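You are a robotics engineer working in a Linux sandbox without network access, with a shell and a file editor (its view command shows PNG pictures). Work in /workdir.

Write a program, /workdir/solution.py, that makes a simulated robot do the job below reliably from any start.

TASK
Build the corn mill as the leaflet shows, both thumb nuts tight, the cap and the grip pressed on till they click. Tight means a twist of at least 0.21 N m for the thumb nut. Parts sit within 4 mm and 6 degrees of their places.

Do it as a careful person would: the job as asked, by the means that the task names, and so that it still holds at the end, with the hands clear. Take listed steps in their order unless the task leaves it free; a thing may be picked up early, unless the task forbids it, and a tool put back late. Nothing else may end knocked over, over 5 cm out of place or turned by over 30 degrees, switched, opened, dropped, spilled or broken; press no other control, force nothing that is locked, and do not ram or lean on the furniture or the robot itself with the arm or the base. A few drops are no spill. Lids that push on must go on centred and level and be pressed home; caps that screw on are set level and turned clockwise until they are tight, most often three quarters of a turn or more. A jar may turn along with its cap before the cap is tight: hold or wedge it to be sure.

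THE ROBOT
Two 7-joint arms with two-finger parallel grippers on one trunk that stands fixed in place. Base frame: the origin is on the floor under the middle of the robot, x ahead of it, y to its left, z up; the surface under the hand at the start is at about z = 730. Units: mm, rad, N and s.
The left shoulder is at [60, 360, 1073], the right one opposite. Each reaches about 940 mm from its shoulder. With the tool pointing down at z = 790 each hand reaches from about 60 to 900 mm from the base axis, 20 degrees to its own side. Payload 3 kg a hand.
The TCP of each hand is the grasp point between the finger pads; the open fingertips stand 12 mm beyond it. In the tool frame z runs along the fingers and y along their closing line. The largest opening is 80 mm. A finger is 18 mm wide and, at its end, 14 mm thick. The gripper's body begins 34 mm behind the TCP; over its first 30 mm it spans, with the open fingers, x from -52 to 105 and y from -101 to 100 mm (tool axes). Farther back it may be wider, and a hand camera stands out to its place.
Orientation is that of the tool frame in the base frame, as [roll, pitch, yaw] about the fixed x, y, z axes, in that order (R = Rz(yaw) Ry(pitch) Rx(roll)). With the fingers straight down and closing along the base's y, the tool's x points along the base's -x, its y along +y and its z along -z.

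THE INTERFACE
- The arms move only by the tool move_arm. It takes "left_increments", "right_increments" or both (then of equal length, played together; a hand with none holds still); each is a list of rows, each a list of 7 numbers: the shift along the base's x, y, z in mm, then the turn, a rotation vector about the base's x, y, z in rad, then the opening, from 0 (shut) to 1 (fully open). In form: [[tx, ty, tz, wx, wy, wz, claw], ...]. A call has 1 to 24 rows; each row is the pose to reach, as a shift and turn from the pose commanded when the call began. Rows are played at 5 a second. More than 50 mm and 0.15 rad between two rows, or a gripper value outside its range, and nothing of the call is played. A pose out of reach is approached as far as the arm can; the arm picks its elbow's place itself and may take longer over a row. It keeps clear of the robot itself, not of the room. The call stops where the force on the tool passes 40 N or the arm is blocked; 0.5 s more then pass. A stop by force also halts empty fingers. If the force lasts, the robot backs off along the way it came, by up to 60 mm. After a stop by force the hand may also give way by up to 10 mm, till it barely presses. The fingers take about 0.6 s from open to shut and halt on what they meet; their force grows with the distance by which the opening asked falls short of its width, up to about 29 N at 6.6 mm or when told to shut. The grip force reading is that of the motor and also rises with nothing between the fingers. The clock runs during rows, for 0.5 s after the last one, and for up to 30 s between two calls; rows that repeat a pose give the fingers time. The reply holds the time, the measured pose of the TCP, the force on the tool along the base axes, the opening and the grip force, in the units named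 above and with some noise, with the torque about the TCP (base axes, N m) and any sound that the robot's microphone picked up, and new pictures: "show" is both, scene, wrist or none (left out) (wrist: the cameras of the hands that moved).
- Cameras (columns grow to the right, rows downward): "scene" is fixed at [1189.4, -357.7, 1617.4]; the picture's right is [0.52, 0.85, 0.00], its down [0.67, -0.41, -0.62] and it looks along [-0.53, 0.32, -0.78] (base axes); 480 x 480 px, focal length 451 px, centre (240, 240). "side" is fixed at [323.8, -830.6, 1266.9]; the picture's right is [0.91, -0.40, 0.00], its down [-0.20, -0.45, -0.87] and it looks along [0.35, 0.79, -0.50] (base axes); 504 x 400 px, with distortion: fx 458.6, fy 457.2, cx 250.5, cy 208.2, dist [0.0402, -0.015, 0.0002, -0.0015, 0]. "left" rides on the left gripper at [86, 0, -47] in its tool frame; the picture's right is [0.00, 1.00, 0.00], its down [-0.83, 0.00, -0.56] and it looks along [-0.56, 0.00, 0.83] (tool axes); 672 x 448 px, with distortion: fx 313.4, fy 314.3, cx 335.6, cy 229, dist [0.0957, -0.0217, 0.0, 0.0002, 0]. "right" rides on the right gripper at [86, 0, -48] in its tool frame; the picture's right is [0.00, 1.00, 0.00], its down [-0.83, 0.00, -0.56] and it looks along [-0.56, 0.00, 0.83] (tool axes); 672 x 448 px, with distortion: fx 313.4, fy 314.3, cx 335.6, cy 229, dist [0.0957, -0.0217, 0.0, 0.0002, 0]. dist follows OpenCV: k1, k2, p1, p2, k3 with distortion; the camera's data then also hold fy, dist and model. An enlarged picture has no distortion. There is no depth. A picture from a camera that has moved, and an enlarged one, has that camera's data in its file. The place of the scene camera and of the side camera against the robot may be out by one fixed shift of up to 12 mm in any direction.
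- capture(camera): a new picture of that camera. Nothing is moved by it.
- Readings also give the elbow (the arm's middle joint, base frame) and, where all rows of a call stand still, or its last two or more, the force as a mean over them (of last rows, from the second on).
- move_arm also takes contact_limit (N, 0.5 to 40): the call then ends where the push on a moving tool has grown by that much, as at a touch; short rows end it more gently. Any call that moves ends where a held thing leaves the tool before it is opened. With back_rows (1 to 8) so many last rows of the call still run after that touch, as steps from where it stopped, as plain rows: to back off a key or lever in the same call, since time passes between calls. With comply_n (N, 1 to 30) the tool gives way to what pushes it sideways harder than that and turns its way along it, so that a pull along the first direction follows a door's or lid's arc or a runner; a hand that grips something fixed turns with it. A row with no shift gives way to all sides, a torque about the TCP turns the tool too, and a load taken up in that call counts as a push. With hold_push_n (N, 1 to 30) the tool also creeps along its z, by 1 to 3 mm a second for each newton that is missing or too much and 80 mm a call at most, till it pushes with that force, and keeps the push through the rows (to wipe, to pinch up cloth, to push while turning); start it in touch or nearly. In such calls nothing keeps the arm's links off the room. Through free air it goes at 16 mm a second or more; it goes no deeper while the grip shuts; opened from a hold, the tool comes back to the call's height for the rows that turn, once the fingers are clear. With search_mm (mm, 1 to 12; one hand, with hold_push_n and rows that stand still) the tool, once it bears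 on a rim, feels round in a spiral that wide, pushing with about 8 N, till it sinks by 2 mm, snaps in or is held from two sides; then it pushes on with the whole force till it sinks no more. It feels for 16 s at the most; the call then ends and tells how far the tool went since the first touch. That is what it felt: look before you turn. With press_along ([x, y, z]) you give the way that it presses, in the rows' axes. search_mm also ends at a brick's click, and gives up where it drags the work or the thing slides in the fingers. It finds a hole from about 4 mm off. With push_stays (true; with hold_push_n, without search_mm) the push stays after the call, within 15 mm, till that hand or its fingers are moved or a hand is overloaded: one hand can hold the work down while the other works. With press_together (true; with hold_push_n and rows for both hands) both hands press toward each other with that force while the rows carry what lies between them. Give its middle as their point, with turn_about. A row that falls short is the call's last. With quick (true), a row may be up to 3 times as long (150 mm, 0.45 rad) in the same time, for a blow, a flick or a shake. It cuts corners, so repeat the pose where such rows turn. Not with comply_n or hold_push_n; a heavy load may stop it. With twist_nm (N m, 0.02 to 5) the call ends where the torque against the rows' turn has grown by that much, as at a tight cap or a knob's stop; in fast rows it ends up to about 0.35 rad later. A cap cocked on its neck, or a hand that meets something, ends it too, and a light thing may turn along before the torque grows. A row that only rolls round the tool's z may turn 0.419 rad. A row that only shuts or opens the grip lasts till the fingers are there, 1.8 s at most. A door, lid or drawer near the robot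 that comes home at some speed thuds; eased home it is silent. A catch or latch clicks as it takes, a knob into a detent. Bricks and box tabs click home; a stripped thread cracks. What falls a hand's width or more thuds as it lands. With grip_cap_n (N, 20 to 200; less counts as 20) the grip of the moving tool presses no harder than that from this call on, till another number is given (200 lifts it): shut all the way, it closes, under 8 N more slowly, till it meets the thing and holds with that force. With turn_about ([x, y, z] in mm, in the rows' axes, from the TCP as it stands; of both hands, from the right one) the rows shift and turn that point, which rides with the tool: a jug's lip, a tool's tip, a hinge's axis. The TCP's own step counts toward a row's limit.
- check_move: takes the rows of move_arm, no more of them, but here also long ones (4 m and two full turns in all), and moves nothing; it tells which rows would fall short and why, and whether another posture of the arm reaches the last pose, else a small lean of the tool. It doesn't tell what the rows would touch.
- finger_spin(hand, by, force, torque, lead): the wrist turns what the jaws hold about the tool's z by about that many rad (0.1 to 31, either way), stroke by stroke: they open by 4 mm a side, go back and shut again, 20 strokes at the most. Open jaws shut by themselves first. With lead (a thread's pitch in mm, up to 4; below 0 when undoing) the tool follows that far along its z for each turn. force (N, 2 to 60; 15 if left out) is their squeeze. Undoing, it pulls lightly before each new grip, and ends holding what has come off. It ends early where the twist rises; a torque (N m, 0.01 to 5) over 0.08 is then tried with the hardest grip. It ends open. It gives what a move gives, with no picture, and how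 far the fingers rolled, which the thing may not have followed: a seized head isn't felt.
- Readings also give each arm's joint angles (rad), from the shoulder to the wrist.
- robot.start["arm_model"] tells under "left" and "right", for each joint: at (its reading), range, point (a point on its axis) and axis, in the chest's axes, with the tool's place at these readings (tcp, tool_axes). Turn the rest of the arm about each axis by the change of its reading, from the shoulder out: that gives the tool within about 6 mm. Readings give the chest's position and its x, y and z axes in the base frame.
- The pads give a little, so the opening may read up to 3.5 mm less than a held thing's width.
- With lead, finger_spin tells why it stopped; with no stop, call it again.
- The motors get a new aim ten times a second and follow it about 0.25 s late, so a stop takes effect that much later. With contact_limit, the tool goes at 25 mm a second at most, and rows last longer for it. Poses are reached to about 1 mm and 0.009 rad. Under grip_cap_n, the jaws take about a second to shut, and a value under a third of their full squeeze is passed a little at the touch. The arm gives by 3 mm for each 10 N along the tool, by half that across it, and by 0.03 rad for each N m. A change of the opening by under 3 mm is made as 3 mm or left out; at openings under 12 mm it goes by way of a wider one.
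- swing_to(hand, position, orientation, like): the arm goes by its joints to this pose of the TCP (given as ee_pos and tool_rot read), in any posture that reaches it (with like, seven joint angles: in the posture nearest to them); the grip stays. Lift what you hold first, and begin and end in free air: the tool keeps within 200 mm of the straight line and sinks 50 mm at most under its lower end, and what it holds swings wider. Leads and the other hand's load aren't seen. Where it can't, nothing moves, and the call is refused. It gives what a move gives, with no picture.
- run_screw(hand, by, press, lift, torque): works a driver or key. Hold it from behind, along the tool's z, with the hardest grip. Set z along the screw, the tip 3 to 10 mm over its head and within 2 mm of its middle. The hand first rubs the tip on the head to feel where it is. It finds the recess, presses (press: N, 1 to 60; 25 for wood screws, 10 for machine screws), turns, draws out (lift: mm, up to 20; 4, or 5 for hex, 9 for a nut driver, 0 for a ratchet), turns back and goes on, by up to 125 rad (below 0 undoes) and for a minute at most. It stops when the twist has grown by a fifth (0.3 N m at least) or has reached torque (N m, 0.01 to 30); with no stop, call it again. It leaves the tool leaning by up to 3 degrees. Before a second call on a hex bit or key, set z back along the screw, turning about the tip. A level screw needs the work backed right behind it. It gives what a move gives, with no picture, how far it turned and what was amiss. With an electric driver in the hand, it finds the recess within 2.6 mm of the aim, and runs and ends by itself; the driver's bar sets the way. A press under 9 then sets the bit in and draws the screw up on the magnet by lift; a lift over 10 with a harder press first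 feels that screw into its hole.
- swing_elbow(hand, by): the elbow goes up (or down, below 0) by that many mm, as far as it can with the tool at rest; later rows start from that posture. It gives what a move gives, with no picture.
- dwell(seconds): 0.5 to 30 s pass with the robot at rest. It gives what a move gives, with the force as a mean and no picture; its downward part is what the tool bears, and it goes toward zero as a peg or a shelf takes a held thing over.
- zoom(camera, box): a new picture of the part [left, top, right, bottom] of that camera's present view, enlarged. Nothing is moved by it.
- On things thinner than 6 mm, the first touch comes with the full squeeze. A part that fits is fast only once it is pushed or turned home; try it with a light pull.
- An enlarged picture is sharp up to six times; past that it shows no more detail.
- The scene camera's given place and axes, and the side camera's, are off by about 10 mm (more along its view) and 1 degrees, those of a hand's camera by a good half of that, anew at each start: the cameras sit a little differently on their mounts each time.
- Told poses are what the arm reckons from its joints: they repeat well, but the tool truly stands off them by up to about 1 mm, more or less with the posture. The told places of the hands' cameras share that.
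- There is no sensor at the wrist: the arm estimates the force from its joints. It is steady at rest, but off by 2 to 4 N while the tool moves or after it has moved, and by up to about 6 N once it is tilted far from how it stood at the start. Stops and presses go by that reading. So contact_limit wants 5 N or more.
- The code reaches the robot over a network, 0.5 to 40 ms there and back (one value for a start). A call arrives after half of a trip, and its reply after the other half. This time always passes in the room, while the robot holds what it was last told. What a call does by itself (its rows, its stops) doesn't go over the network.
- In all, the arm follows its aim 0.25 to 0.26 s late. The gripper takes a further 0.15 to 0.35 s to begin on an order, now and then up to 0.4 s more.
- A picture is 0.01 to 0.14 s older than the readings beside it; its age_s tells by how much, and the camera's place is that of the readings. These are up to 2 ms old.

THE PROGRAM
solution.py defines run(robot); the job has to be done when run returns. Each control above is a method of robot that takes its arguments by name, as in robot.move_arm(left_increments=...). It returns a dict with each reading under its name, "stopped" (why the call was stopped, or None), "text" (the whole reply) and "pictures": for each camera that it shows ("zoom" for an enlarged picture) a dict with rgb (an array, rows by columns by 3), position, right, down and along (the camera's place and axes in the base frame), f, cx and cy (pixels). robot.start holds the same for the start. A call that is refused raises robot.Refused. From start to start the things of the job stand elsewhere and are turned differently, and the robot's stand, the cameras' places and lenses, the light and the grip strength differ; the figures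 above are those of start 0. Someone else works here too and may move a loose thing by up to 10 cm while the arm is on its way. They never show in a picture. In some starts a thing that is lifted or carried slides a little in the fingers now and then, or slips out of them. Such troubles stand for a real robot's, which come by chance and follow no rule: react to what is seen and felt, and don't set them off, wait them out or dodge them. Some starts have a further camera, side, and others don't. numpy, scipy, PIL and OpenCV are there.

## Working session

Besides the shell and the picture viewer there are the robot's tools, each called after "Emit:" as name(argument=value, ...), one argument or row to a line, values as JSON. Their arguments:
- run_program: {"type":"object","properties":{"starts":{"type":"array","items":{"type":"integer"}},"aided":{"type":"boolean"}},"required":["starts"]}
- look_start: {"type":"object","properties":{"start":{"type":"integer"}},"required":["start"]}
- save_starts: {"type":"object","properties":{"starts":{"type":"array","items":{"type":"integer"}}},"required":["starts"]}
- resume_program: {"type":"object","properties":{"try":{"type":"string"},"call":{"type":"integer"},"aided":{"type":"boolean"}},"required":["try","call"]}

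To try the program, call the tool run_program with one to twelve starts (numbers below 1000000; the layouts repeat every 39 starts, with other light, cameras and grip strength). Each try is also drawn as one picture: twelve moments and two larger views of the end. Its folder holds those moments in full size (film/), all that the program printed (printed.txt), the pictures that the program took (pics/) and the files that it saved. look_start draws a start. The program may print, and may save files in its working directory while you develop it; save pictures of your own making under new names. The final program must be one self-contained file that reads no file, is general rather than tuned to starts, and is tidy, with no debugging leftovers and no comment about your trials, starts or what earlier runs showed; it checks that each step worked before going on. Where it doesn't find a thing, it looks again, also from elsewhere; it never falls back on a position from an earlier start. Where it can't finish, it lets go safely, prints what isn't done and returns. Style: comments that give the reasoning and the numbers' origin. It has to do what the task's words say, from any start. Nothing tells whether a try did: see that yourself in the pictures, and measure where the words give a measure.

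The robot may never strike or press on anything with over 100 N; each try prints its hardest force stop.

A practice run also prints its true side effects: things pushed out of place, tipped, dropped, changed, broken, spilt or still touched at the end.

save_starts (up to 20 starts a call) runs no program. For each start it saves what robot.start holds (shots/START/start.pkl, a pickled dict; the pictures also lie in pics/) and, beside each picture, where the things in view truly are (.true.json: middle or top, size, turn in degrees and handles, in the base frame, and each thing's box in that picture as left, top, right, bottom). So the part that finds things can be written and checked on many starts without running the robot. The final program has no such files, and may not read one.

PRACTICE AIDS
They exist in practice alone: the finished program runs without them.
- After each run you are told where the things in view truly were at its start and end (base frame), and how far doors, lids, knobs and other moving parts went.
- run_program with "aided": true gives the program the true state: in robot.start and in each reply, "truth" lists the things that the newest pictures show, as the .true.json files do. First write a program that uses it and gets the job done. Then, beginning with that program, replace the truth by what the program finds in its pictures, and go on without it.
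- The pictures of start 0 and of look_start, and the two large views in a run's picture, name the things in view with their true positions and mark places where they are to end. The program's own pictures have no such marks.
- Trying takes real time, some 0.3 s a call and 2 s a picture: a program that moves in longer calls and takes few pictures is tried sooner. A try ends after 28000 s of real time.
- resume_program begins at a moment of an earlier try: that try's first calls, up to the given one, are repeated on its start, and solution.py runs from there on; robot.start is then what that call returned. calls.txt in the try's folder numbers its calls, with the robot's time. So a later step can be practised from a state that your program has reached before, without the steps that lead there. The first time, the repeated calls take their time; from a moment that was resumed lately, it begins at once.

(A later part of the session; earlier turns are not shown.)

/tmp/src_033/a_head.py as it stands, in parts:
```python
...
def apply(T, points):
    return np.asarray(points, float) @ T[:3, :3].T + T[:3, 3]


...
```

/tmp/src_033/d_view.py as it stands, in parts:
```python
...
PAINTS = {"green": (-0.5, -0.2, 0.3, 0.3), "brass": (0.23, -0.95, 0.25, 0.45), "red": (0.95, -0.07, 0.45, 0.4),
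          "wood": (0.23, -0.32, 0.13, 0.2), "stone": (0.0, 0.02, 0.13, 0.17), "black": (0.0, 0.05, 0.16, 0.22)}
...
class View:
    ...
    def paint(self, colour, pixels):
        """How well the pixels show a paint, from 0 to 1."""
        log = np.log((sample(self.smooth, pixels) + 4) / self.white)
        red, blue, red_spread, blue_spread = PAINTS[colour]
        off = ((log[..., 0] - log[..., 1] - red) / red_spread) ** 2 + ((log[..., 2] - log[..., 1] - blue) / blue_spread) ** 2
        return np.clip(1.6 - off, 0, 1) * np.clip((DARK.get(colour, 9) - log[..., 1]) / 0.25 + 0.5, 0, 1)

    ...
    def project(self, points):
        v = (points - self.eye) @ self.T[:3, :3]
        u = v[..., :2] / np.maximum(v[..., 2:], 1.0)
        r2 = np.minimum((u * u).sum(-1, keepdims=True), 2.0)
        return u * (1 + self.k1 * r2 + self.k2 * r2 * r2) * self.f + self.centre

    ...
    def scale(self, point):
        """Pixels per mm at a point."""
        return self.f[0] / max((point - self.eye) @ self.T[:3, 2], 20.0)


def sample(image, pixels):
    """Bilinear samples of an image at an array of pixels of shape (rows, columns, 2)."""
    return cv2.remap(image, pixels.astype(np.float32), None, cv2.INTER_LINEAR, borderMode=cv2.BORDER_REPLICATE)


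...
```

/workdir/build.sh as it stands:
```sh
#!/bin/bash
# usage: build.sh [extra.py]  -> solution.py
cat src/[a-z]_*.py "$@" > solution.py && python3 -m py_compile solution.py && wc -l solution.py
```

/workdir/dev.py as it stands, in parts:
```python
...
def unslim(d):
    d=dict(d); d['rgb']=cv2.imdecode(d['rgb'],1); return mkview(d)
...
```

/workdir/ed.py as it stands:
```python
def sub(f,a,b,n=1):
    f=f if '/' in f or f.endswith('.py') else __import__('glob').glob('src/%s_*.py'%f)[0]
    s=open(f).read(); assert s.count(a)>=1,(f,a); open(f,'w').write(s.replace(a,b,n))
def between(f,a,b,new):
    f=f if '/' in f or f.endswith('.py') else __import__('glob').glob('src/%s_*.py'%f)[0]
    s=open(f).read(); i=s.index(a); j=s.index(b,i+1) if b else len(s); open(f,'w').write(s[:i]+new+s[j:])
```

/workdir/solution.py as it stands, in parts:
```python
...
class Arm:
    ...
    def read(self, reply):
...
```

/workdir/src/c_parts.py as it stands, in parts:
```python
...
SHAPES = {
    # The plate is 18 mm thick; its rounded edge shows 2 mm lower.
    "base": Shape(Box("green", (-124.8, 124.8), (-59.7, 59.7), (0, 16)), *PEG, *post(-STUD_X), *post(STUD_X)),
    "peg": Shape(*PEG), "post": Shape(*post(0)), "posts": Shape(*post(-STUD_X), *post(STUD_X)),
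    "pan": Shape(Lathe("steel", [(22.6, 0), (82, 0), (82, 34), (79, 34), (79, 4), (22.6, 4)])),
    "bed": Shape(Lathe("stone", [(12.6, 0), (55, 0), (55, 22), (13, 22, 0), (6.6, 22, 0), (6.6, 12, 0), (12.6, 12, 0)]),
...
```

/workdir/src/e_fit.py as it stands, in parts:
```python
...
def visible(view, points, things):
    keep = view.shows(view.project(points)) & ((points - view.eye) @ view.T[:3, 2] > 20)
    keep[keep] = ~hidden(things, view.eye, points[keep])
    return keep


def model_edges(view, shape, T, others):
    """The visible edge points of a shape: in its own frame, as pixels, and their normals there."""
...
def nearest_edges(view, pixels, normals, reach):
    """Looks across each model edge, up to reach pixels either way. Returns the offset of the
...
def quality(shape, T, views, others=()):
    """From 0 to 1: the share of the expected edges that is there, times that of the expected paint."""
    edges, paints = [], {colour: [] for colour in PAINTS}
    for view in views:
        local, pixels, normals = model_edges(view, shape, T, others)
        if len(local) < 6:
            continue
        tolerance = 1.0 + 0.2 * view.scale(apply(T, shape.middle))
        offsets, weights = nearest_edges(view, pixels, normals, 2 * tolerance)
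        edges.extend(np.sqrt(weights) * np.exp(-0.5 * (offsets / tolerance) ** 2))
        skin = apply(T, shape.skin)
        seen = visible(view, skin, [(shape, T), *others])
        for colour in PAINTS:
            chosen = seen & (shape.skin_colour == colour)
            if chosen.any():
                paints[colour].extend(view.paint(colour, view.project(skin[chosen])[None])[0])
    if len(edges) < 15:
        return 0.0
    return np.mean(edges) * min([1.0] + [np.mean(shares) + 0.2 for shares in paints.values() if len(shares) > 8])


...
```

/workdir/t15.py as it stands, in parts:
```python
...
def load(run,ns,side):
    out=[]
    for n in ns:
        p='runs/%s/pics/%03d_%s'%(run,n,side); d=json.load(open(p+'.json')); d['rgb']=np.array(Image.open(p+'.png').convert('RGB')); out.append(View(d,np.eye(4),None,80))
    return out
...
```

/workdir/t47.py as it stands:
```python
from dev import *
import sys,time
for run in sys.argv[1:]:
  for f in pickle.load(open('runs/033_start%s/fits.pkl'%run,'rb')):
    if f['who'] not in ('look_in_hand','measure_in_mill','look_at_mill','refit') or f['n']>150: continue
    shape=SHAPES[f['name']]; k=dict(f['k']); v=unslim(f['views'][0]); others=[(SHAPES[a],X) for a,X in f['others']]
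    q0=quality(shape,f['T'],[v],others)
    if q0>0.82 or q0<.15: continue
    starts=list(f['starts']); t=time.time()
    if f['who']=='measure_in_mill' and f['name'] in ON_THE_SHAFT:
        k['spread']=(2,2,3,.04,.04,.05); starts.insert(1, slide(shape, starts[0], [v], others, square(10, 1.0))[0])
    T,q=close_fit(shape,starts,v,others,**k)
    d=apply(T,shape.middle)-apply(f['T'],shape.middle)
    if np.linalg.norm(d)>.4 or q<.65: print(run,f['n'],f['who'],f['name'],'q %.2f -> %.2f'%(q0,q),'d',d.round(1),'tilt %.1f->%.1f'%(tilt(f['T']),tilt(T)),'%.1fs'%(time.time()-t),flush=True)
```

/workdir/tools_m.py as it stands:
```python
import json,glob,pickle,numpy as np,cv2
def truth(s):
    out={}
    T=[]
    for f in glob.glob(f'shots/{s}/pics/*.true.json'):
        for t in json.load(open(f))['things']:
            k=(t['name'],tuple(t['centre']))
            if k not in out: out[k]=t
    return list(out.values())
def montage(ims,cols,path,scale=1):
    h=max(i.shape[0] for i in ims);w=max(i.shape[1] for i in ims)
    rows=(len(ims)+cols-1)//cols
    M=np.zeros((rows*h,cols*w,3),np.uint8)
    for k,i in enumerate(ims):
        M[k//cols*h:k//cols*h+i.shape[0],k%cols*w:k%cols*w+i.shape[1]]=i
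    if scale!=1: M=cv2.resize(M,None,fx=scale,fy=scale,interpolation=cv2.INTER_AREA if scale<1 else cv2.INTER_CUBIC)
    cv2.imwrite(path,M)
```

```bash
cd /workdir && cat > t48.py <<'E'
from dev import *
import sys
for run in sys.argv[1:]:
  for f in pickle.load(open('runs/033_start%s/fits.pkl'%run,'rb')):
    if f['who'] not in ('look_in_hand','measure_in_mill','look_at_mill','refit','look_at_loose') or f['n']>150: continue
    shape=SHAPES[f['name']]; v=unslim(f['views'][0]); others=[(SHAPES[a],X) for a,X in f['others']]; T=f['T']
    local,pixels,normals=model_edges(v,shape,T,others)
    if len(local)<15: continue
    tol=1+.2*v.scale(apply(T,shape.middle)); o,w=nearest_edges(v,pixels,normals,2*tol)
    e=np.mean(np.sqrt(w)*np.exp(-.5*(o/tol)**2))
    skin=apply(T,shape.skin); seen=visible(v,skin,[(shape,T),*others]); s=''
    for c in PAINTS:
        ch=seen&(shape.skin_colour==c)
        if ch.sum()>8:
            px=v.project(skin[ch])[None]; log=np.log((sample(v.smooth,px)+4)/v.white)[0]
            s+=' %s %.2f (r %.2f b %.2f l %.2f)'%(c,v.paint(c,px).mean(),np.median(log[:,0]-log[:,1]),np.median(log[:,2]-log[:,1]),np.median(log[:,1]))
    q=quality(shape,T,[v],others)
    if q<.8 and q>.3: print(run,f['n'],f['who'],f['name'],'q %.2f e %.2f w>0 %.2f'%(q,e,(w>0).mean()),s,'tol %.1f'%tol)
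E
OMP_NUM_THREADS=1 python3 t48.py 73 60 45 68 72
```

```text
73 5 look_in_hand bridge q 0.78 e 0.78 w>0 1.00  green 0.91 (r -0.46 b -0.20 l -1.02) tol 1.6
73 6 refit pan q 0.75 e 0.75 w>0 0.96  tol 1.5
73 9 look_in_hand pan q 0.76 e 0.76 w>0 0.90  tol 1.8
73 15 look_at_mill base q 0.72 e 0.87 w>0 1.00  green 0.63 (r -0.27 b -0.11 l -1.11) tol 1.6
73 16 look_at_mill peg q 0.77 e 0.89 w>0 1.00  green 0.67 (r -0.27 b -0.09 l -1.22) tol 2.4
73 22 look_at_mill base q 0.66 e 0.91 w>0 1.00  green 0.52 (r -0.37 b -0.17 l -0.64) tol 1.5
73 63 look_in_hand nut q 0.73 e 0.84 w>0 0.99  brass 0.67 (r 0.25 b -1.17 l -0.98) tol 2.5
73 69 refit nut q 0.63 e 0.83 w>0 0.96  brass 0.56 (r 0.28 b -1.37 l -1.06) tol 2.5
73 74 refit nut q 0.60 e 0.98 w>0 1.00  brass 0.41 (r 0.10 b -0.17 l -0.36) tol 2.8
73 79 look_in_hand nut q 0.68 e 0.97 w>0 1.00  brass 0.50 (r 0.23 b -0.98 l -0.87) tol 2.8
73 82 look_in_hand nut q 0.74 e 0.98 w>0 1.00  brass 0.56 (r 0.24 b -0.97 l -0.70) tol 2.8
73 90 refit crank q 0.72 e 0.89 w>0 1.00  green 0.61 (r -0.25 b -0.13 l -0.66) tol 1.8
73 94 refit crank q 0.79 e 0.93 w>0 0.99  green 0.65 (r -0.35 b -0.10 l -0.84) tol 1.7
73 111 look_in_hand grip q 0.57 e 0.57 w>0 0.79  wood 0.81 (r 0.25 b -0.39 l -0.72) tol 2.1
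73 112 look_at_mill base q 0.77 e 0.80 w>0 0.98  green 0.76 (r -0.41 b -0.17 l -0.77) tol 1.3
73 113 look_at_mill crank q 0.73 e 0.73 w>0 0.90  green 0.84 (r -0.52 b -0.23 l -0.72) tol 2.0
73 116 look_at_mill base q 0.78 e 0.81 w>0 0.96  green 0.76 (r -0.41 b -0.17 l -0.86) tol 1.4
73 117 look_at_mill crank q 0.58 e 0.58 w>0 0.90  green 0.81 (r -0.56 b -0.23 l -0.84) tol 2.0
73 123 refit grip q 0.49 e 0.50 w>0 0.79  wood 0.78 (r 0.23 b -0.35 l -0.83) tol 2.2
73 125 look_at_mill base q 0.69 e 0.80 w>0 0.99  green 0.67 (r -0.41 b -0.17 l -0.92) tol 1.4
73 126 look_at_mill crank q 0.51 e 0.51 w>0 0.85  green 0.81 (r -0.50 b -0.23 l -0.99) tol 1.9
73 129 look_at_mill base q 0.70 e 0.81 w>0 1.00  green 0.66 (r -0.40 b -0.18 l -0.86) tol 1.4
73 130 look_at_mill crank q 0.65 e 0.65 w>0 0.94  green 0.88 (r -0.51 b -0.25 l -1.00) tol 1.9
73 134 look_at_mill base q 0.70 e 0.81 w>0 0.99  green 0.66 (r -0.42 b -0.19 l -0.99) tol 1.4
73 135 look_at_mill crank q 0.63 e 0.63 w>0 0.90  green 0.89 (r -0.50 b -0.25 l -1.04) tol 2.0
73 141 refit grip q 0.66 e 0.66 w>0 0.89  wood 0.96 (r 0.24 b -0.37 l -0.78) tol 2.2
73 142 measure_in_mill grip q 0.70 e 0.70 w>0 0.93  wood 0.85 (r 0.23 b -0.36 l -0.84) tol 1.9
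73 143 measure_in_mill cap q 0.49 e 0.49 w>0 0.82  black 0.88 (r -0.02 b -0.01 l -1.55) tol 2.8
60 8 refit pan q 0.75 e 0.75 w>0 0.89  tol 1.5
60 17 look_at_mill base q 0.76 e 0.93 w>0 1.00  green 0.62 (r -0.26 b -0.14 l -1.01) tol 1.7
60 18 look_at_mill peg q 0.72 e 0.90 w>0 0.98  green 0.60 (r -0.25 b -0.09 l -1.32) tol 2.4
60 21 refit runner q 0.40 e 0.42 w>0 0.82  green 0.80 (r -0.50 b -0.23 l -1.08) stone 0.75 (r 0.00 b 0.00 l -0.94) tol 1.7
60 23 refit runner q 0.42 e 0.45 w>0 0.84  green 0.74 (r -0.52 b -0.23 l -1.18) stone 0.72 (r 0.00 b 0.02 l -1.01) tol 1.7
60 24 look_in_hand runner q 0.79 e 0.87 w>0 0.99  green 0.71 (r -0.49 b -0.25 l -1.50) stone 0.91 (r 0.02 b -0.04 l -1.47) tol 1.8
60 25 look_at_mill base q 0.78 e 0.88 w>0 1.00  green 0.68 (r -0.31 b -0.06 l -0.73) tol 1.5
60 33 refit shaft q 0.62 e 0.62 w>0 0.80  tol 1.7
60 37 look_at_mill bed q 0.74 e 0.88 w>0 0.99  brass 0.64 (r 0.24 b -1.01 l -0.63) stone 0.87 (r 0.04 b -0.05 l -1.76) tol 1.7
60 41 look_in_hand bridge q 0.78 e 0.78 w>0 1.00  green 0.97 (r -0.46 b -0.20 l -0.98) tol 1.7
60 43 look_at_mill posts q 0.71 e 0.80 w>0 1.00  green 0.69 (r -0.35 b -0.17 l -1.03) tol 1.3
60 44 look_in_hand bridge q 0.74 e 0.74 w>0 0.98  green 0.88 (r -0.46 b -0.22 l -1.19) tol 1.7
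60 45 look_in_hand bridge q 0.75 e 0.75 w>0 0.99  green 0.96 (r -0.47 b -0.19 l -0.90) tol 1.7
60 47 look_at_mill posts q 0.75 e 0.82 w>0 1.00  green 0.71 (r -0.39 b -0.18 l -1.05) tol 1.3
60 48 look_in_hand bridge q 0.72 e 0.72 w>0 0.98  green 0.86 (r -0.41 b -0.20 l -1.21) tol 1.7
60 49 look_in_hand bridge q 0.73 e 0.73 w>0 0.99  green 0.89 (r -0.40 b -0.19 l -1.13) tol 1.7
60 53 look_at_mill base q 0.76 e 0.82 w>0 1.00  green 0.73 (r -0.40 b -0.18 l -0.98) tol 1.6
60 57 refit nut q 0.36 e 0.58 w>0 0.88  brass 0.41 (r 0.26 b -1.04 l -1.07) tol 2.5
60 64 refit nut q 0.66 e 0.84 w>0 0.99  brass 0.59 (r 0.27 b -1.35 l -1.14) tol 2.5
60 73 look_in_hand nut q 0.79 e 0.96 w>0 1.00  brass 0.62 (r 0.24 b -1.06 l -1.12) tol 2.8
60 74 measure_in_mill nut q 0.53 e 0.92 w>0 1.00  brass 0.37 (r 0.12 b -0.27 l -0.51) tol 2.9
60 80 look_in_hand bush q 0.79 e 0.85 w>0 0.93  red 0.73 (r 0.76 b -0.06 l -1.72) tol 2.6
60 88 look_in_hand crank q 0.80 e 0.90 w>0 1.00  green 0.69 (r -0.32 b -0.18 l -1.08) tol 2.0
60 89 look_at_mill base q 0.80 e 0.87 w>0 1.00  green 0.72 (r -0.32 b -0.12 l -0.80) tol 1.4
60 95 look_at_mill shaft q 0.73 e 0.73 w>0 0.93  tol 2.0
60 100 look_at_mill base q 0.75 e 0.79 w>0 0.98  green 0.75 (r -0.41 b -0.15 l -0.74) tol 1.3
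45 9 refit pan q 0.72 e 0.72 w>0 0.91  tol 1.5
45 14 look_at_mill peg q 0.80 e 0.80 w>0 1.00  green 0.87 (r -0.57 b -0.26 l -0.87) tol 2.3
45 16 refit bed q 0.80 e 0.97 w>0 1.00  brass 0.62 (r 0.25 b -1.11 l -1.47) stone 0.97 (r 0.02 b -0.00 l -1.04) tol 1.7
45 20 look_at_mill peg q 0.71 e 0.86 w>0 0.99  green 0.63 (r -0.25 b -0.09 l -1.08) tol 2.4
45 34 look_at_mill base q 0.77 e 0.86 w>0 1.00  green 0.70 (r -0.40 b -0.17 l -1.01) tol 1.4
45 35 look_at_mill bed q 0.70 e 0.90 w>0 1.00  brass 0.58 (r 0.24 b -1.11 l -0.97) stone 0.87 (r -0.01 b -0.01 l -1.62) tol 1.7
45 44 look_in_hand nut q 0.62 e 0.79 w>0 1.00  brass 0.59 (r 0.19 b -0.52 l -0.46) tol 2.9
45 45 look_at_mill base q 0.77 e 0.82 w>0 1.00  green 0.74 (r -0.33 b -0.18 l -0.88) tol 1.3
45 47 look_in_hand nut q 0.66 e 0.70 w>0 0.94  brass 0.75 (r 0.23 b -0.95 l -0.72) tol 2.9
45 48 look_in_hand nut q 0.57 e 0.68 w>0 0.89  brass 0.64 (r 0.22 b -0.97 l -0.78) tol 3.2
45 51 look_in_hand nut q 0.52 e 0.64 w>0 0.92  brass 0.60 (r 0.25 b -1.11 l -0.75) tol 3.1
45 52 look_in_hand nut q 0.52 e 0.74 w>0 0.98  brass 0.50 (r 0.25 b -1.19 l -1.02) tol 3.0
45 53 measure_in_mill nut q 0.31 e 0.48 w>0 0.85  brass 0.44 (r 0.16 b -0.80 l -0.86) tol 2.6
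45 55 refit nut q 0.80 e 0.88 w>0 1.00  brass 0.71 (r 0.22 b -0.97 l -0.44) tol 2.5
45 62 look_at_mill base q 0.73 e 0.76 w>0 0.96  green 0.76 (r -0.32 b -0.19 l -0.93) tol 1.3
45 68 look_at_mill base q 0.76 e 0.76 w>0 0.92  green 0.97 (r -0.45 b -0.17 l -0.76) tol 1.3
45 73 refit bush q 0.58 e 0.58 w>0 0.85  red 0.86 (r 0.98 b -0.10 l -1.37) tol 2.4
45 75 refit bush q 0.58 e 0.58 w>0 0.91  red 0.88 (r 0.96 b -0.11 l -1.42) tol 2.5
45 92 look_at_mill base q 0.68 e 0.92 w>0 1.00  green 0.53 (r -0.35 b -0.16 l -1.08) tol 1.4
45 103 look_at_mill base q 0.76 e 0.81 w>0 0.97  green 0.73 (r -0.40 b -0.15 l -0.80) tol 1.3
45 104 look_at_mill crank q 0.79 e 0.82 w>0 0.99  green 0.77 (r -0.52 b -0.21 l -0.82) tol 2.0
68 5 look_in_hand bridge q 0.76 e 0.76 w>0 1.00  green 0.98 (r -0.49 b -0.22 l -1.04) tol 1.7
68 6 refit pan q 0.77 e 0.77 w>0 0.91  tol 1.5
68 10 refit pan q 0.74 e 0.74 w>0 0.87  tol 1.5
68 16 measure_in_mill pan q 0.78 e 0.78 w>0 0.89  tol 1.5
68 20 look_at_mill peg q 0.79 e 0.86 w>0 0.95  green 0.71 (r -0.41 b -0.14 l -1.01) tol 2.4
68 23 refit runner q 0.52 e 0.54 w>0 0.91  green 0.75 (r -0.39 b -0.19 l -1.11) stone 0.75 (r -0.00 b 0.01 l -1.00) tol 1.6
68 25 refit runner q 0.36 e 0.41 w>0 0.73  green 0.84 (r -0.50 b -0.22 l -1.15) stone 0.67 (r -0.00 b 0.01 l -1.05) tol 1.7
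68 26 look_in_hand runner q 0.69 e 0.77 w>0 0.99  green 0.69 (r -0.46 b -0.25 l -1.48) stone 0.89 (r 0.00 b -0.04 l -1.39) tol 1.8
68 37 look_at_mill base q 0.80 e 0.83 w>0 0.96  green 0.76 (r -0.34 b -0.14 l -0.83) tol 1.4
68 38 look_at_mill bed q 0.71 e 0.90 w>0 0.97  brass 0.58 (r 0.23 b -1.03 l -0.98) stone 0.94 (r 0.01 b -0.05 l -1.73) tol 1.7
68 44 look_at_mill posts q 0.73 e 0.79 w>0 1.00  green 0.72 (r -0.37 b -0.18 l -1.03) tol 1.3
68 45 look_in_hand bridge q 0.77 e 0.77 w>0 0.98  green 0.84 (r -0.44 b -0.21 l -1.07) tol 1.7
68 47 look_at_mill base q 0.77 e 0.82 w>0 0.97  green 0.73 (r -0.35 b -0.14 l -0.81) tol 1.3
68 48 look_at_mill posts q 0.73 e 0.82 w>0 0.98  green 0.69 (r -0.34 b -0.17 l -0.86) tol 1.3
68 52 look_at_mill base q 0.79 e 0.82 w>0 0.99  green 0.76 (r -0.41 b -0.20 l -1.06) tol 1.7
68 53 look_at_mill post q 0.77 e 0.86 w>0 0.99  green 0.69 (r -0.41 b -0.22 l -1.10) tol 1.7
68 60 look_at_mill base q 0.66 e 0.67 w>0 0.95  green 0.79 (r -0.44 b -0.18 l -0.76) tol 1.3
68 68 look_at_mill base q 0.70 e 0.90 w>0 1.00  green 0.58 (r -0.22 b -0.11 l -0.81) tol 1.3
68 73 look_at_mill base q 0.67 e 0.91 w>0 1.00  green 0.54 (r -0.26 b -0.13 l -0.85) tol 1.4
68 74 look_at_mill shaft q 0.76 e 0.76 w>0 0.95  tol 1.9
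68 85 look_at_mill base q 0.66 e 0.76 w>0 1.00  green 0.67 (r -0.36 b -0.15 l -1.01) tol 1.3
68 86 look_at_mill crank q 0.57 e 0.57 w>0 0.87  green 0.82 (r -0.51 b -0.23 l -1.00) tol 2.2
68 90 look_at_mill base q 0.68 e 0.75 w>0 1.00  green 0.70 (r -0.36 b -0.15 l -1.02) tol 1.3
68 91 look_at_mill crank q 0.75 e 0.75 w>0 0.96  green 0.82 (r -0.52 b -0.22 l -0.96) tol 2.2
68 94 measure_in_mill grip q 0.53 e 0.53 w>0 0.78  wood 0.84 (r 0.23 b -0.34 l -0.91) tol 1.9
68 95 measure_in_mill cap q 0.41 e 0.41 w>0 0.80  black 0.86 (r -0.03 b 0.02 l -1.31) tol 2.7
68 98 refit grip q 0.75 e 0.75 w>0 0.93  wood 0.90 (r 0.23 b -0.36 l -0.80) tol 2.1
68 99 measure_in_mill grip q 0.70 e 0.73 w>0 0.94  wood 0.76 (r 0.23 b -0.33 l -0.96) tol 1.9
68 100 measure_in_mill cap q 0.78 e 0.78 w>0 0.99  black 0.91 (r -0.04 b 0.03 l -1.34) tol 2.7
68 102 measure_in_mill grip q 0.66 e 0.71 w>0 0.94  wood 0.73 (r 0.22 b -0.33 l -0.80) tol 1.9
72 13 refit bed q 0.79 e 0.97 w>0 1.00  brass 0.61 (r 0.26 b -1.16 l -1.50) stone 0.98 (r 0.02 b -0.00 l -1.08) tol 1.7
72 17 look_at_mill peg q 0.73 e 0.83 w>0 0.97  green 0.69 (r -0.32 b -0.12 l -1.02) tol 2.4
72 20 refit runner q 0.46 e 0.46 w>0 0.84  green 0.85 (r -0.47 b -0.25 l -1.51) stone 0.82 (r 0.01 b -0.03 l -1.18) tol 1.7
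72 22 refit runner q 0.41 e 0.48 w>0 0.77  green 0.78 (r -0.47 b -0.26 l -1.23) stone 0.66 (r 0.01 b -0.01 l -1.01) tol 1.7
72 24 look_at_mill base q 0.77 e 0.90 w>0 1.00  green 0.65 (r -0.35 b -0.15 l -0.67) tol 1.4
72 25 look_at_mill bed q 0.78 e 0.93 w>0 0.99  brass 0.64 (r 0.24 b -0.99 l -1.33) stone 0.99 (r 0.02 b 0.02 l -0.98) tol 1.7
72 35 refit shaft q 0.80 e 0.80 w>0 0.91  tol 1.7
72 37 look_at_mill base q 0.79 e 0.87 w>0 0.99  green 0.71 (r -0.38 b -0.15 l -0.80) tol 1.4
72 38 look_at_mill bed q 0.76 e 0.87 w>0 0.96  brass 0.67 (r 0.24 b -1.13 l -1.18) stone 0.94 (r 0.03 b 0.02 l -1.60) tol 1.7
72 54 look_at_mill base q 0.70 e 0.76 w>0 0.91  green 0.72 (r -0.32 b -0.13 l -0.82) tol 1.3
72 63 refit crank q 0.78 e 0.88 w>0 0.99  green 0.69 (r -0.44 b -0.19 l -0.89) tol 1.8
72 67 look_in_hand crank q 0.74 e 0.83 w>0 0.99  green 0.69 (r -0.45 b -0.18 l -1.07) tol 2.1
72 68 look_at_mill base q 0.75 e 0.86 w>0 0.98  green 0.68 (r -0.38 b -0.15 l -0.84) tol 1.4
72 69 look_at_mill shaft q 0.78 e 0.78 w>0 0.91  tol 1.8
72 70 measure_in_mill crank q 0.59 e 0.59 w>0 0.94  green 0.93 (r -0.46 b -0.20 l -0.99) tol 1.7
72 73 look_at_mill base q 0.79 e 0.86 w>0 1.00  green 0.72 (r -0.37 b -0.13 l -0.79) tol 1.4
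72 83 look_at_mill base q 0.70 e 0.77 w>0 0.98  green 0.71 (r -0.39 b -0.15 l -0.60) tol 1.3
72 84 look_at_mill crank q 0.73 e 0.75 w>0 0.96  green 0.78 (r -0.48 b -0.22 l -0.84) tol 2.0
72 87 measure_in_mill grip q 0.72 e 0.72 w>0 0.91  wood 0.84 (r 0.24 b -0.37 l -0.81) tol 1.9
72 90 measure_in_mill grip q 0.47 e 0.48 w>0 0.76  wood 0.78 (r 0.24 b -0.35 l -0.71) tol 2.0
```

```bash
cd /workdir && python3 - <<'E'
from ed import *
sub('e',"""    return np.mean(edges) * min([1.0] + [np.mean(shares) + 0.2 for shares in paints.values() if len(shares) > 8])
""","""    glare = 1.7 if len(views) == 1 else 1.0  # in a close look, highlights may wash out half of the paint
    return np.mean(edges) * min([1.0] + [glare * np.mean(shares) + 0.2 for shares in paints.values() if len(shares) > 8])
""")
E
(OMP_NUM_THREADS=1 python3 t47.py 45 73 > /tmp/a.txt & OMP_NUM_THREADS=1 python3 t47.py 60 68 72 > /tmp/b.txt; wait); cat /tmp/a.txt /tmp/b.txt
```

```text
45 44 look_in_hand nut q 0.79 -> 0.94 d [ 1.7 -1.9 -0.7] tilt 0.8->0.3 0.3s
45 51 look_in_hand nut q 0.64 -> 0.74 d [ 0.4 -0.6  0. ] tilt 0.6->0.6 0.6s
45 53 measure_in_mill nut q 0.46 -> 0.50 d [ 0.1 -0.7  2.5] tilt 0.1->0.3 1.1s
45 73 refit bush q 0.58 -> 0.59 d [ 0.1  0.  -0.1] tilt 0.0->0.0 0.5s
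45 75 refit bush q 0.58 -> 0.58 d [-0. -0.  0.] tilt 0.0->0.0 0.5s
73 5 look_in_hand bridge q 0.78 -> 0.90 d [ 0.   0.5 -0.2] tilt 0.7->4.2 0.5s
73 6 refit pan q 0.75 -> 0.79 d [ 0.1 -0.  -0.6] tilt 0.9->0.2 0.7s
73 64 refit nut q 0.17 -> 0.85 d [ 0.6 -8.  -1.1] tilt 83.4->89.8 0.5s
73 111 look_in_hand grip q 0.57 -> 0.97 d [ 2.7  1.9 -7.7] tilt 10.8->1.2 0.4s
73 117 look_at_mill crank q 0.58 -> 0.84 d [-1.9 -0.9 -1. ] tilt 2.3->3.9 1.1s
73 123 refit grip q 0.50 -> 0.58 d [ 3.8 -1.  -3.5] tilt 0.0->0.0 1.0s
73 126 look_at_mill crank q 0.51 -> 0.88 d [-2.   0.1 -1.4] tilt 1.4->3.8 0.2s
73 130 look_at_mill crank q 0.65 -> 0.86 d [-1.8  0.7 -1.2] tilt 1.5->3.9 0.2s
73 135 look_at_mill crank q 0.63 -> 0.84 d [-1.7  0.6 -0.4] tilt 1.2->2.5 1.2s
73 142 measure_in_mill grip q 0.70 -> 0.90 d [-0.5  0.1 -1.2] tilt 0.8->4.5 0.7s
73 143 measure_in_mill cap q 0.49 -> 0.92 d [ 0.3 -0.1 -2. ] tilt 0.5->1.6 0.2s
60 21 refit runner q 0.42 -> 0.41 d [-0.1 -0.1  0.1] tilt 0.0->0.0 0.7s
60 23 refit runner q 0.45 -> 0.45 d [0.  0.  0.1] tilt 0.0->0.0 0.8s
60 33 refit shaft q 0.62 -> 0.80 d [ 2.3 -0.3 -4.3] tilt 4.1->0.2 0.3s
60 41 look_in_hand bridge q 0.78 -> 0.95 d [-0.7  1.   0.6] tilt 0.5->0.7 0.0s
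60 44 look_in_hand bridge q 0.74 -> 0.93 d [-0.   1.1  0.6] tilt 0.6->0.4 0.0s
60 45 look_in_hand bridge q 0.75 -> 0.93 d [-0.7  1.   0.6] tilt 0.4->0.6 0.0s
60 48 look_in_hand bridge q 0.72 -> 0.92 d [0.  1.2 0.6] tilt 1.5->1.6 0.0s
60 49 look_in_hand bridge q 0.73 -> 0.90 d [0.  1.3 0.7] tilt 1.6->1.6 0.0s
60 57 refit nut q 0.53 -> 0.60 d [ 0.5  0.1 -0.1] tilt 33.5->28.3 0.4s
68 5 look_in_hand bridge q 0.76 -> 0.97 d [0.  1.1 0.6] tilt 0.1->0.3 0.0s
68 23 refit runner q 0.54 -> 0.54 d [0. 0. 0.] tilt 0.0->0.0 0.6s
68 25 refit runner q 0.41 -> 0.42 d [-0.   0.   0.1] tilt 0.0->0.0 0.7s
68 26 look_in_hand runner q 0.77 -> 0.86 d [ 0.2 -0.2 -0.4] tilt 1.3->1.0 0.6s
68 42 look_in_hand bridge q 0.81 -> 0.94 d [-0.7  1.   0.6] tilt 0.3->0.4 0.0s
68 45 look_in_hand bridge q 0.77 -> 0.93 d [-0.   1.   0.7] tilt 1.3->1.1 0.0s
68 60 look_at_mill base q 0.67 -> 0.74 d [ 0.2  2.1 -0.4] tilt 0.0->0.0 1.2s
68 86 look_at_mill crank q 0.57 -> 0.85 d [-0.1  1.2  0.9] tilt 3.2->2.2 1.1s
68 91 look_at_mill crank q 0.75 -> 0.83 d [-0.3  0.3  0.1] tilt 3.3->3.5 1.1s
68 94 measure_in_mill grip q 0.53 -> 0.90 d [-1.3  0.7  0.6] tilt 0.6->5.0 0.1s
68 95 measure_in_mill cap q 0.41 -> 0.92 d [-0.7 -0.6 -0.5] tilt 0.4->2.4 0.2s
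68 99 measure_in_mill grip q 0.73 -> 0.75 d [-0.7  0.1  0.4] tilt 0.3->1.9 1.6s
68 102 measure_in_mill grip q 0.71 -> 0.89 d [ 0.6 -0.2 -3.9] tilt 0.7->3.8 0.1s
72 5 look_in_hand bridge q 0.80 -> 0.97 d [ 0.  -1.4  0.7] tilt 0.7->1.8 0.1s
72 20 refit runner q 0.46 -> 0.46 d [-0.   0.  -0.2] tilt 0.0->0.0 0.6s
72 22 refit runner q 0.48 -> 0.48 d [0. 0. 0.] tilt 0.0->0.0 0.7s
72 42 look_in_hand bridge q 0.81 -> 0.93 d [-1.2  1.2  0.8] tilt 0.4->1.4 0.0s
72 70 measure_in_mill crank q 0.59 -> 0.84 d [-1.7 -0.4  0.4] tilt 0.6->3.2 2.1s
72 87 measure_in_mill grip q 0.72 -> 0.84 d [-1.7 -1.1  1.8] tilt 1.3->3.7 1.7s
72 90 measure_in_mill grip q 0.48 -> 0.86 d [ 0.1  1.9 -3.5] tilt 2.1->3.7 0.1s
```

```bash
cd /workdir && ./build.sh z_debug.py && python3 -c "import ast;ast.parse(open('solution.py').read())" && cp -r src /tmp/src_034
```

```text
2190 solution.py
```

Emit:
run_program(
  starts=[40,42,50,52,75,116],
)

```text
start 40: the program ran to its end; ended at 629 s after 350 calls; force stops 0; side effects: none; picture: runs/034_start40/film.png
truly, at the start (base frame, mm): mill base middle [623.0, -34.0, 823.0], turned 107.0 degrees; masa pan middle [600.0, 220.0, 759.0], turned -90.0 degrees; bed stone middle [770.0, 195.0, 763.0], turned -90.0 degrees; runner stone middle [782.0, 423.0, 762.0], turned 7.0 degrees; corn hopper middle [541.0, -462.0, 767.0], turned 157.0 degrees; feed shaft middle [640.0, 360.0, 812.0], turned -90.0 degrees; mill bridge middle [785.0, -25.0, 755.0], turned -90.0 degrees; red nylon bush middle [455.0, 256.0, 739.0], turned 42.0 degrees; mill crank middle [699.0, -419.0, 762.0], turned 105.0 degrees; thumb nut middle [716.0, -225.0, 750.0], turned -47.0 degrees; thumb nut middle [701.0, -349.0, 750.0], turned 126.0 degrees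; black shaft cap middle [777.0, -203.0, 751.0], turned 76.0 degrees; wooden grip middle [542.0, -222.0, 763.0], turned -96.0 degrees; cream prep board middle [670.0, -25.0, 749.0], turned -90.0 degrees
truly, at the end (base frame, mm): mill base middle [623.0, -34.0, 823.0], turned 107.0 degrees; masa pan middle [624.0, -35.0, 778.0], turned -70.0 degrees; bed stone middle [623.0, -35.0, 803.0], turned -95.0 degrees; runner stone middle [624.0, -35.0, 825.0], turned -116.0 degrees; corn hopper middle [625.0, -35.0, 851.0], turned -129.0 degrees; feed shaft middle [623.0, -35.0, 865.0], turned -123.0 degrees; mill bridge middle [624.0, -34.0, 887.0], turned -73.0 degrees; red nylon bush middle [623.0, -35.0, 892.0], turned -24.0 degrees; mill crank middle [652.0, -26.0, 921.0], turned 107.0 degrees; thumb nut middle [592.0, 69.0, 900.0], turned -2.0 degrees; thumb nut middle [655.0, -137.0, 900.0], turned -174.0 degrees; black shaft cap middle [624.0, -35.0, 934.0], turned 136.0 degrees; wooden grip middle [686.0, -16.0, 933.0], turned -88.0 degrees; kitchen timer middle [590.0, -710.0, 917.0], turned -100.0 degrees; kitchen scale middle [850.0, -720.0, 909.0], turned -86.0 degrees
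All parts are built in.

start 42: the program ran to its end; ended at 782 s after 378 calls; force stops 0; side effects: none; picture: runs/034_start42/film.png
truly, at the start (base frame, mm): mill base middle [600.0, -25.0, 823.0], turned -90.0 degrees; masa pan middle [550.0, 220.0, 759.0], turned -90.0 degrees; bed stone middle [720.0, 195.0, 763.0], turned -90.0 degrees; runner stone middle [774.0, 420.0, 762.0], turned 139.0 degrees; corn hopper middle [546.0, -281.0, 767.0], turned 83.0 degrees; feed shaft middle [590.0, 360.0, 812.0], turned -90.0 degrees; mill bridge middle [735.0, -25.0, 755.0], turned -90.0 degrees; red nylon bush middle [510.0, 386.0, 751.0], turned 2.0 degrees; mill crank middle [545.0, -427.0, 762.0], turned -179.0 degrees; thumb nut middle [731.0, -179.0, 750.0], turned -76.0 degrees; thumb nut middle [652.0, -459.0, 750.0], turned -94.0 degrees; black shaft cap middle [691.0, 26.0, 751.0], turned 18.0 degrees; wooden grip middle [753.0, -330.0, 763.0], turned 31.0 degrees; cream prep board middle [620.0, -25.0, 749.0], turned -90.0 degrees
truly, at the end (base frame, mm): mill base middle [600.0, -25.0, 823.0], turned -90.0 degrees; masa pan middle [599.0, -25.0, 778.0], turned -112.0 degrees; bed stone middle [600.0, -25.0, 803.0], turned -124.0 degrees; runner stone middle [601.0, -26.0, 825.0], turned 5.0 degrees; corn hopper middle [764.0, -196.0, 768.0], turned 14.0 degrees; feed shaft middle [590.0, 360.0, 812.0], turned -90.0 degrees; mill bridge middle [405.0, -24.0, 735.0], turned -90.0 degrees; red nylon bush middle [510.0, 386.0, 751.0], turned 2.0 degrees; mill crank middle [545.0, -427.0, 762.0], turned -179.0 degrees; thumb nut middle [731.0, -179.0, 750.0], turned -75.0 degrees; thumb nut middle [652.0, -459.0,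 750.0], turned -94.0 degrees; black shaft cap middle [691.0, 26.0, 751.0], turned 18.0 degrees; wooden grip middle [753.0, -330.0, 763.0], turned 31.0 degrees; kitchen scale middle [800.0, -720.0, 909.0], turned -86.0 degrees
126 the hopper slipped out of the fingers
160 the hopper is not where it was
195 the hopper is not where it was
230 the hopper is not where it was
266 the hopper is not where it was
301 the hopper is not where it was
336 the hopper is not where it was
372 the hopper is not where it was
Not built in: hopper, shaft, bridge, nut1, nut2, bush, crank, cap, grip
given up after 8 tries: the hopper is not where it was

start 50: the program ran to its end; ended at 782 s after 430 calls; force stops 0; side effects: none; picture: runs/034_start50/film.png
truly, at the start (base frame, mm): mill base middle [650.0, 75.0, 823.0], turned -90.0 degrees; masa pan middle [502.0, 311.0, 759.0], turned -101.0 degrees; bed stone middle [770.0, 295.0, 763.0], turned -90.0 degrees; runner stone middle [853.0, 498.0, 761.0], turned 16.0 degrees; corn hopper middle [486.0, -100.0, 764.0], turned 13.0 degrees; feed shaft middle [640.0, 460.0, 812.0], turned -90.0 degrees; mill bridge middle [785.0, 75.0, 755.0], turned -90.0 degrees; red nylon bush middle [489.0, 488.0, 741.0], turned -120.0 degrees; mill crank middle [705.0, -333.0, 762.0], turned 116.0 degrees; thumb nut middle [722.0, -84.0, 750.0], turned -45.0 degrees; thumb nut middle [827.0, -249.0, 750.0], turned -19.0 degrees; black shaft cap middle [792.0, -102.0, 751.0], turned 96.0 degrees; wooden grip middle [726.0, -154.0, 763.0], turned -34.0 degrees; cream prep board middle [670.0, 75.0, 749.0], turned -90.0 degrees
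truly, at the end (base frame, mm): mill base middle [650.0, 75.0, 823.0], turned -90.0 degrees; masa pan middle [650.0, 74.0, 778.0], turned -160.0 degrees; bed stone middle [651.0, 75.0, 803.0], turned -142.0 degrees; runner stone middle [651.0, 74.0, 825.0], turned -54.0 degrees; corn hopper middle [651.0, 75.0, 851.0], turned 54.0 degrees; feed shaft middle [651.0, 76.0, 865.0], turned -126.0 degrees; mill bridge middle [649.0, 75.0, 887.0], turned -90.0 degrees; red nylon bush middle [650.0, 76.0, 892.0], turned 158.0 degrees; mill crank middle [620.0, 75.0, 921.0], turned -88.0 degrees; thumb nut middle [650.0, 183.0, 900.0], turned -159.0 degrees; thumb nut middle [650.0, -33.0, 900.0], turned 13.0 degrees; black shaft cap middle [650.0, 76.0, 934.0], turned 130.0 degrees; wooden grip middle [585.0, 74.0, 933.0], turned 89.0 degrees; kitchen timer middle [590.0, -610.0, 917.0], turned -100.0 degrees; kitchen scale middle [850.0, -620.0, 909.0], turned -86.0 degrees
truly, parts that move: kitchen scale tare button slides from 0 (shut) to 2 (open) mm: -0 at the start, -0 to -0 on the way, -0 at the end; dial turns from 0 (shut) to 355 (open) degrees: 0 at the start, 0 to 0 on the way, 0 at the end
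352 the grip slipped out of the fingers
All parts are built in.

start 52: the program ran to its end; ended at 673 s after 368 calls; force stops 0; side effects: none; picture: runs/034_start52/film.png
truly, at the start (base frame, mm): mill base middle [600.0, -25.0, 823.0], turned -90.0 degrees; masa pan middle [550.0, 220.0, 759.0], turned -90.0 degrees; bed stone middle [720.0, 195.0, 763.0], turned -90.0 degrees; runner stone middle [784.0, 333.0, 763.0], turned -168.0 degrees; corn hopper middle [558.0, -238.0, 767.0], turned -89.0 degrees; feed shaft middle [590.0, 360.0, 812.0], turned -90.0 degrees; mill bridge middle [735.0, -25.0, 755.0], turned -90.0 degrees; red nylon bush middle [457.0, 364.0, 751.0], turned -124.0 degrees; mill crank middle [673.0, -421.0, 762.0], turned 82.0 degrees; thumb nut middle [669.0, -229.0, 750.0], turned 127.0 degrees; thumb nut middle [676.0, -366.0, 750.0], turned -62.0 degrees; black shaft cap middle [713.0, -176.0, 751.0], turned 109.0 degrees; wooden grip middle [497.0, -499.0, 742.0], turned 1.0 degrees; cream prep board middle [620.0, -25.0, 749.0], turned -90.0 degrees; mill leaflet middle [925.0, -54.0, 863.0], turned -94.0 degrees
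truly, at the end (base frame, mm): mill base middle [600.0, -25.0, 823.0], turned -90.0 degrees; masa pan middle [601.0, -25.0, 778.0], turned -118.0 degrees; bed stone middle [601.0, -25.0, 803.0], turned -135.0 degrees; runner stone middle [601.0, -25.0, 825.0], turned 150.0 degrees; corn hopper middle [601.0, -25.0, 851.0], turned -86.0 degrees; feed shaft middle [601.0, -25.0, 865.0], turned -133.0 degrees; mill bridge middle [600.0, -25.0, 887.0], turned -90.0 degrees; red nylon bush middle [601.0, -24.0, 893.0], turned 160.0 degrees; mill crank middle [570.0, -25.0, 921.0], turned -90.0 degrees; thumb nut middle [600.0, -133.0, 900.0], turned 149.0 degrees; thumb nut middle [600.0, 83.0, 900.0], turned -115.0 degrees; black shaft cap middle [600.0, -25.0, 934.0], turned 176.0 degrees; wooden grip middle [535.0, -25.0, 932.0], turned -159.0 degrees; kitchen scale middle [800.0, -720.0, 909.0], turned -86.0 degrees
All parts are built in.

start 75: the program ran to its end; ended at 682 s after 398 calls; force stops 0; side effects: none; picture: runs/034_start75/film.png
truly, at the start (base frame, mm): mill base middle [600.0, 25.0, 823.0], turned -90.0 degrees; masa pan middle [550.0, 270.0, 759.0], turned -90.0 degrees; bed stone middle [720.0, 245.0, 763.0], turned -90.0 degrees; runner stone middle [750.0, 407.0, 763.0], turned 33.0 degrees; corn hopper middle [438.0, -8.0, 764.0], turned -103.0 degrees; feed shaft middle [590.0, 410.0, 812.0], turned -90.0 degrees; mill bridge middle [735.0, 25.0, 755.0], turned -90.0 degrees; red nylon bush middle [545.0, 401.0, 751.0], turned -144.0 degrees; mill crank middle [791.0, -314.0, 763.0], turned -93.0 degrees; thumb nut middle [638.0, -140.0, 750.0], turned 134.0 degrees; thumb nut middle [684.0, -297.0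, 750.0], turned 171.0 degrees; black shaft cap middle [767.0, -140.0, 751.0], turned 145.0 degrees; wooden grip middle [607.0, -397.0, 763.0], turned -149.0 degrees; cream prep board middle [620.0, 25.0, 749.0], turned -90.0 degrees; dial middle [540.0, -660.0, 948.0], turned to 0.0 degrees (shut 0.0, open 355.0); kitchen timer middle [540.0, -660.0, 917.0], turned -100.0 degrees
truly, at the end (base frame, mm): mill base middle [600.0, 25.0, 823.0], turned -90.0 degrees; masa pan middle [601.0, 25.0, 778.0], turned 110.0 degrees; bed stone middle [600.0, 25.0, 803.0], turned -136.0 degrees; runner stone middle [601.0, 25.0, 825.0], turned -2.0 degrees; corn hopper middle [601.0, 25.0, 851.0], turned -80.0 degrees; feed shaft middle [600.0, 25.0, 865.0], turned -139.0 degrees; mill bridge middle [599.0, 24.0, 887.0], turned -90.0 degrees; red nylon bush middle [599.0, 25.0, 893.0], turned 120.0 degrees; mill crank middle [568.0, 25.0, 921.0], turned -91.0 degrees; thumb nut middle [600.0, 133.0, 900.0], turned 79.0 degrees; thumb nut middle [600.0, -83.0, 900.0], turned -172.0 degrees; black shaft cap middle [598.0, 25.0, 934.0], turned 148.0 degrees; wooden grip middle [533.0, 26.0, 932.0], turned -100.0 degrees; dial middle [540.0, -660.0, 948.0], turned to 0.0 degrees (shut 0.0, open 355.0); kitchen timer middle [540.0, -660.0, 917.0], turned -100.0 degrees; kitchen scale middle [800.0, -670.0, 909.0], turned -86.0 degrees
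truly, parts that move: dial turns from 0 (shut) to 355 (open) degrees: 0 at the start, 0 to 0 on the way, 0 at the end; kitchen scale tare button slides from 0 (shut) to 2 (open) mm: -0 at the start, -0 to -0 on the way, -0 at the end
All parts are built in.

start 116: the program ran to its end; ended at 644 s after 356 calls; force stops 0; side effects: none; picture: runs/034_start116/film.png
truly, at the start (base frame, mm): mill base middle [588.0, 35.0, 823.0], turned -105.0 degrees; masa pan middle [550.0, 270.0, 759.0], turned -90.0 degrees; bed stone middle [720.0, 245.0, 763.0], turned -90.0 degrees; runner stone middle [733.0, 419.0, 763.0], turned 41.0 degrees; corn hopper middle [535.0, -200.0, 767.0], turned -90.0 degrees; feed shaft middle [590.0, 410.0, 812.0], turned -90.0 degrees; mill bridge middle [735.0, 25.0, 755.0], turned -90.0 degrees; red nylon bush middle [413.0, 325.0, 739.0], turned -158.0 degrees; mill crank middle [806.0, -330.0, 758.0], turned 32.0 degrees; thumb nut middle [660.0, -165.0, 750.0], turned -90.0 degrees; thumb nut middle [765.0, -239.0, 750.0], turned -85.0 degrees; black shaft cap middle [713.0, -180.0, 751.0], turned -63.0 degrees; wooden grip middle [708.0, -354.0, 763.0], turned -69.0 degrees; cream prep board middle [620.0, 25.0, 749.0], turned -90.0 degrees; dial middle [540.0, -660.0, 948.0], turned to 0.0 degrees (shut 0.0, open 355.0); kitchen timer middle [540.0, -660.0, 917.0], turned -100.0 degrees
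truly, at the end (base frame, mm): mill base middle [588.0, 35.0, 823.0], turned -104.0 degrees; masa pan middle [588.0, 34.0, 778.0], turned -128.0 degrees; bed stone middle [589.0, 35.0, 803.0], turned -142.0 degrees; runner stone middle [589.0, 35.0, 825.0], turned -1.0 degrees; corn hopper middle [589.0, 36.0, 851.0], turned -82.0 degrees; feed shaft middle [589.0, 34.0, 865.0], turned -125.0 degrees; mill bridge middle [588.0, 34.0, 887.0], turned -104.0 degrees; red nylon bush middle [588.0, 34.0, 892.0], turned 105.0 degrees; mill crank middle [559.0, 42.0, 921.0], turned -105.0 degrees; thumb nut middle [615.0, 139.0, 900.0], turned -58.0 degrees; thumb nut middle [561.0, -70.0, 900.0], turned -61.0 degrees; black shaft cap middle [588.0, 34.0, 934.0], turned -62.0 degrees; wooden grip middle [526.0, 51.0, 933.0], turned -42.0 degrees; dial middle [540.0, -660.0, 948.0], turned to 0.0 degrees (shut 0.0, open 355.0); kitchen timer middle [540.0, -660.0, 917.0], turned -100.0 degrees; kitchen scale middle [800.0, -670.0, 909.0], turned -86.0 degrees
truly, parts that move: dial turns from 0 (shut) to 355 (open) degrees: 0 at the start, 0 to 0 on the way, 0 at the end
All parts are built in.
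```

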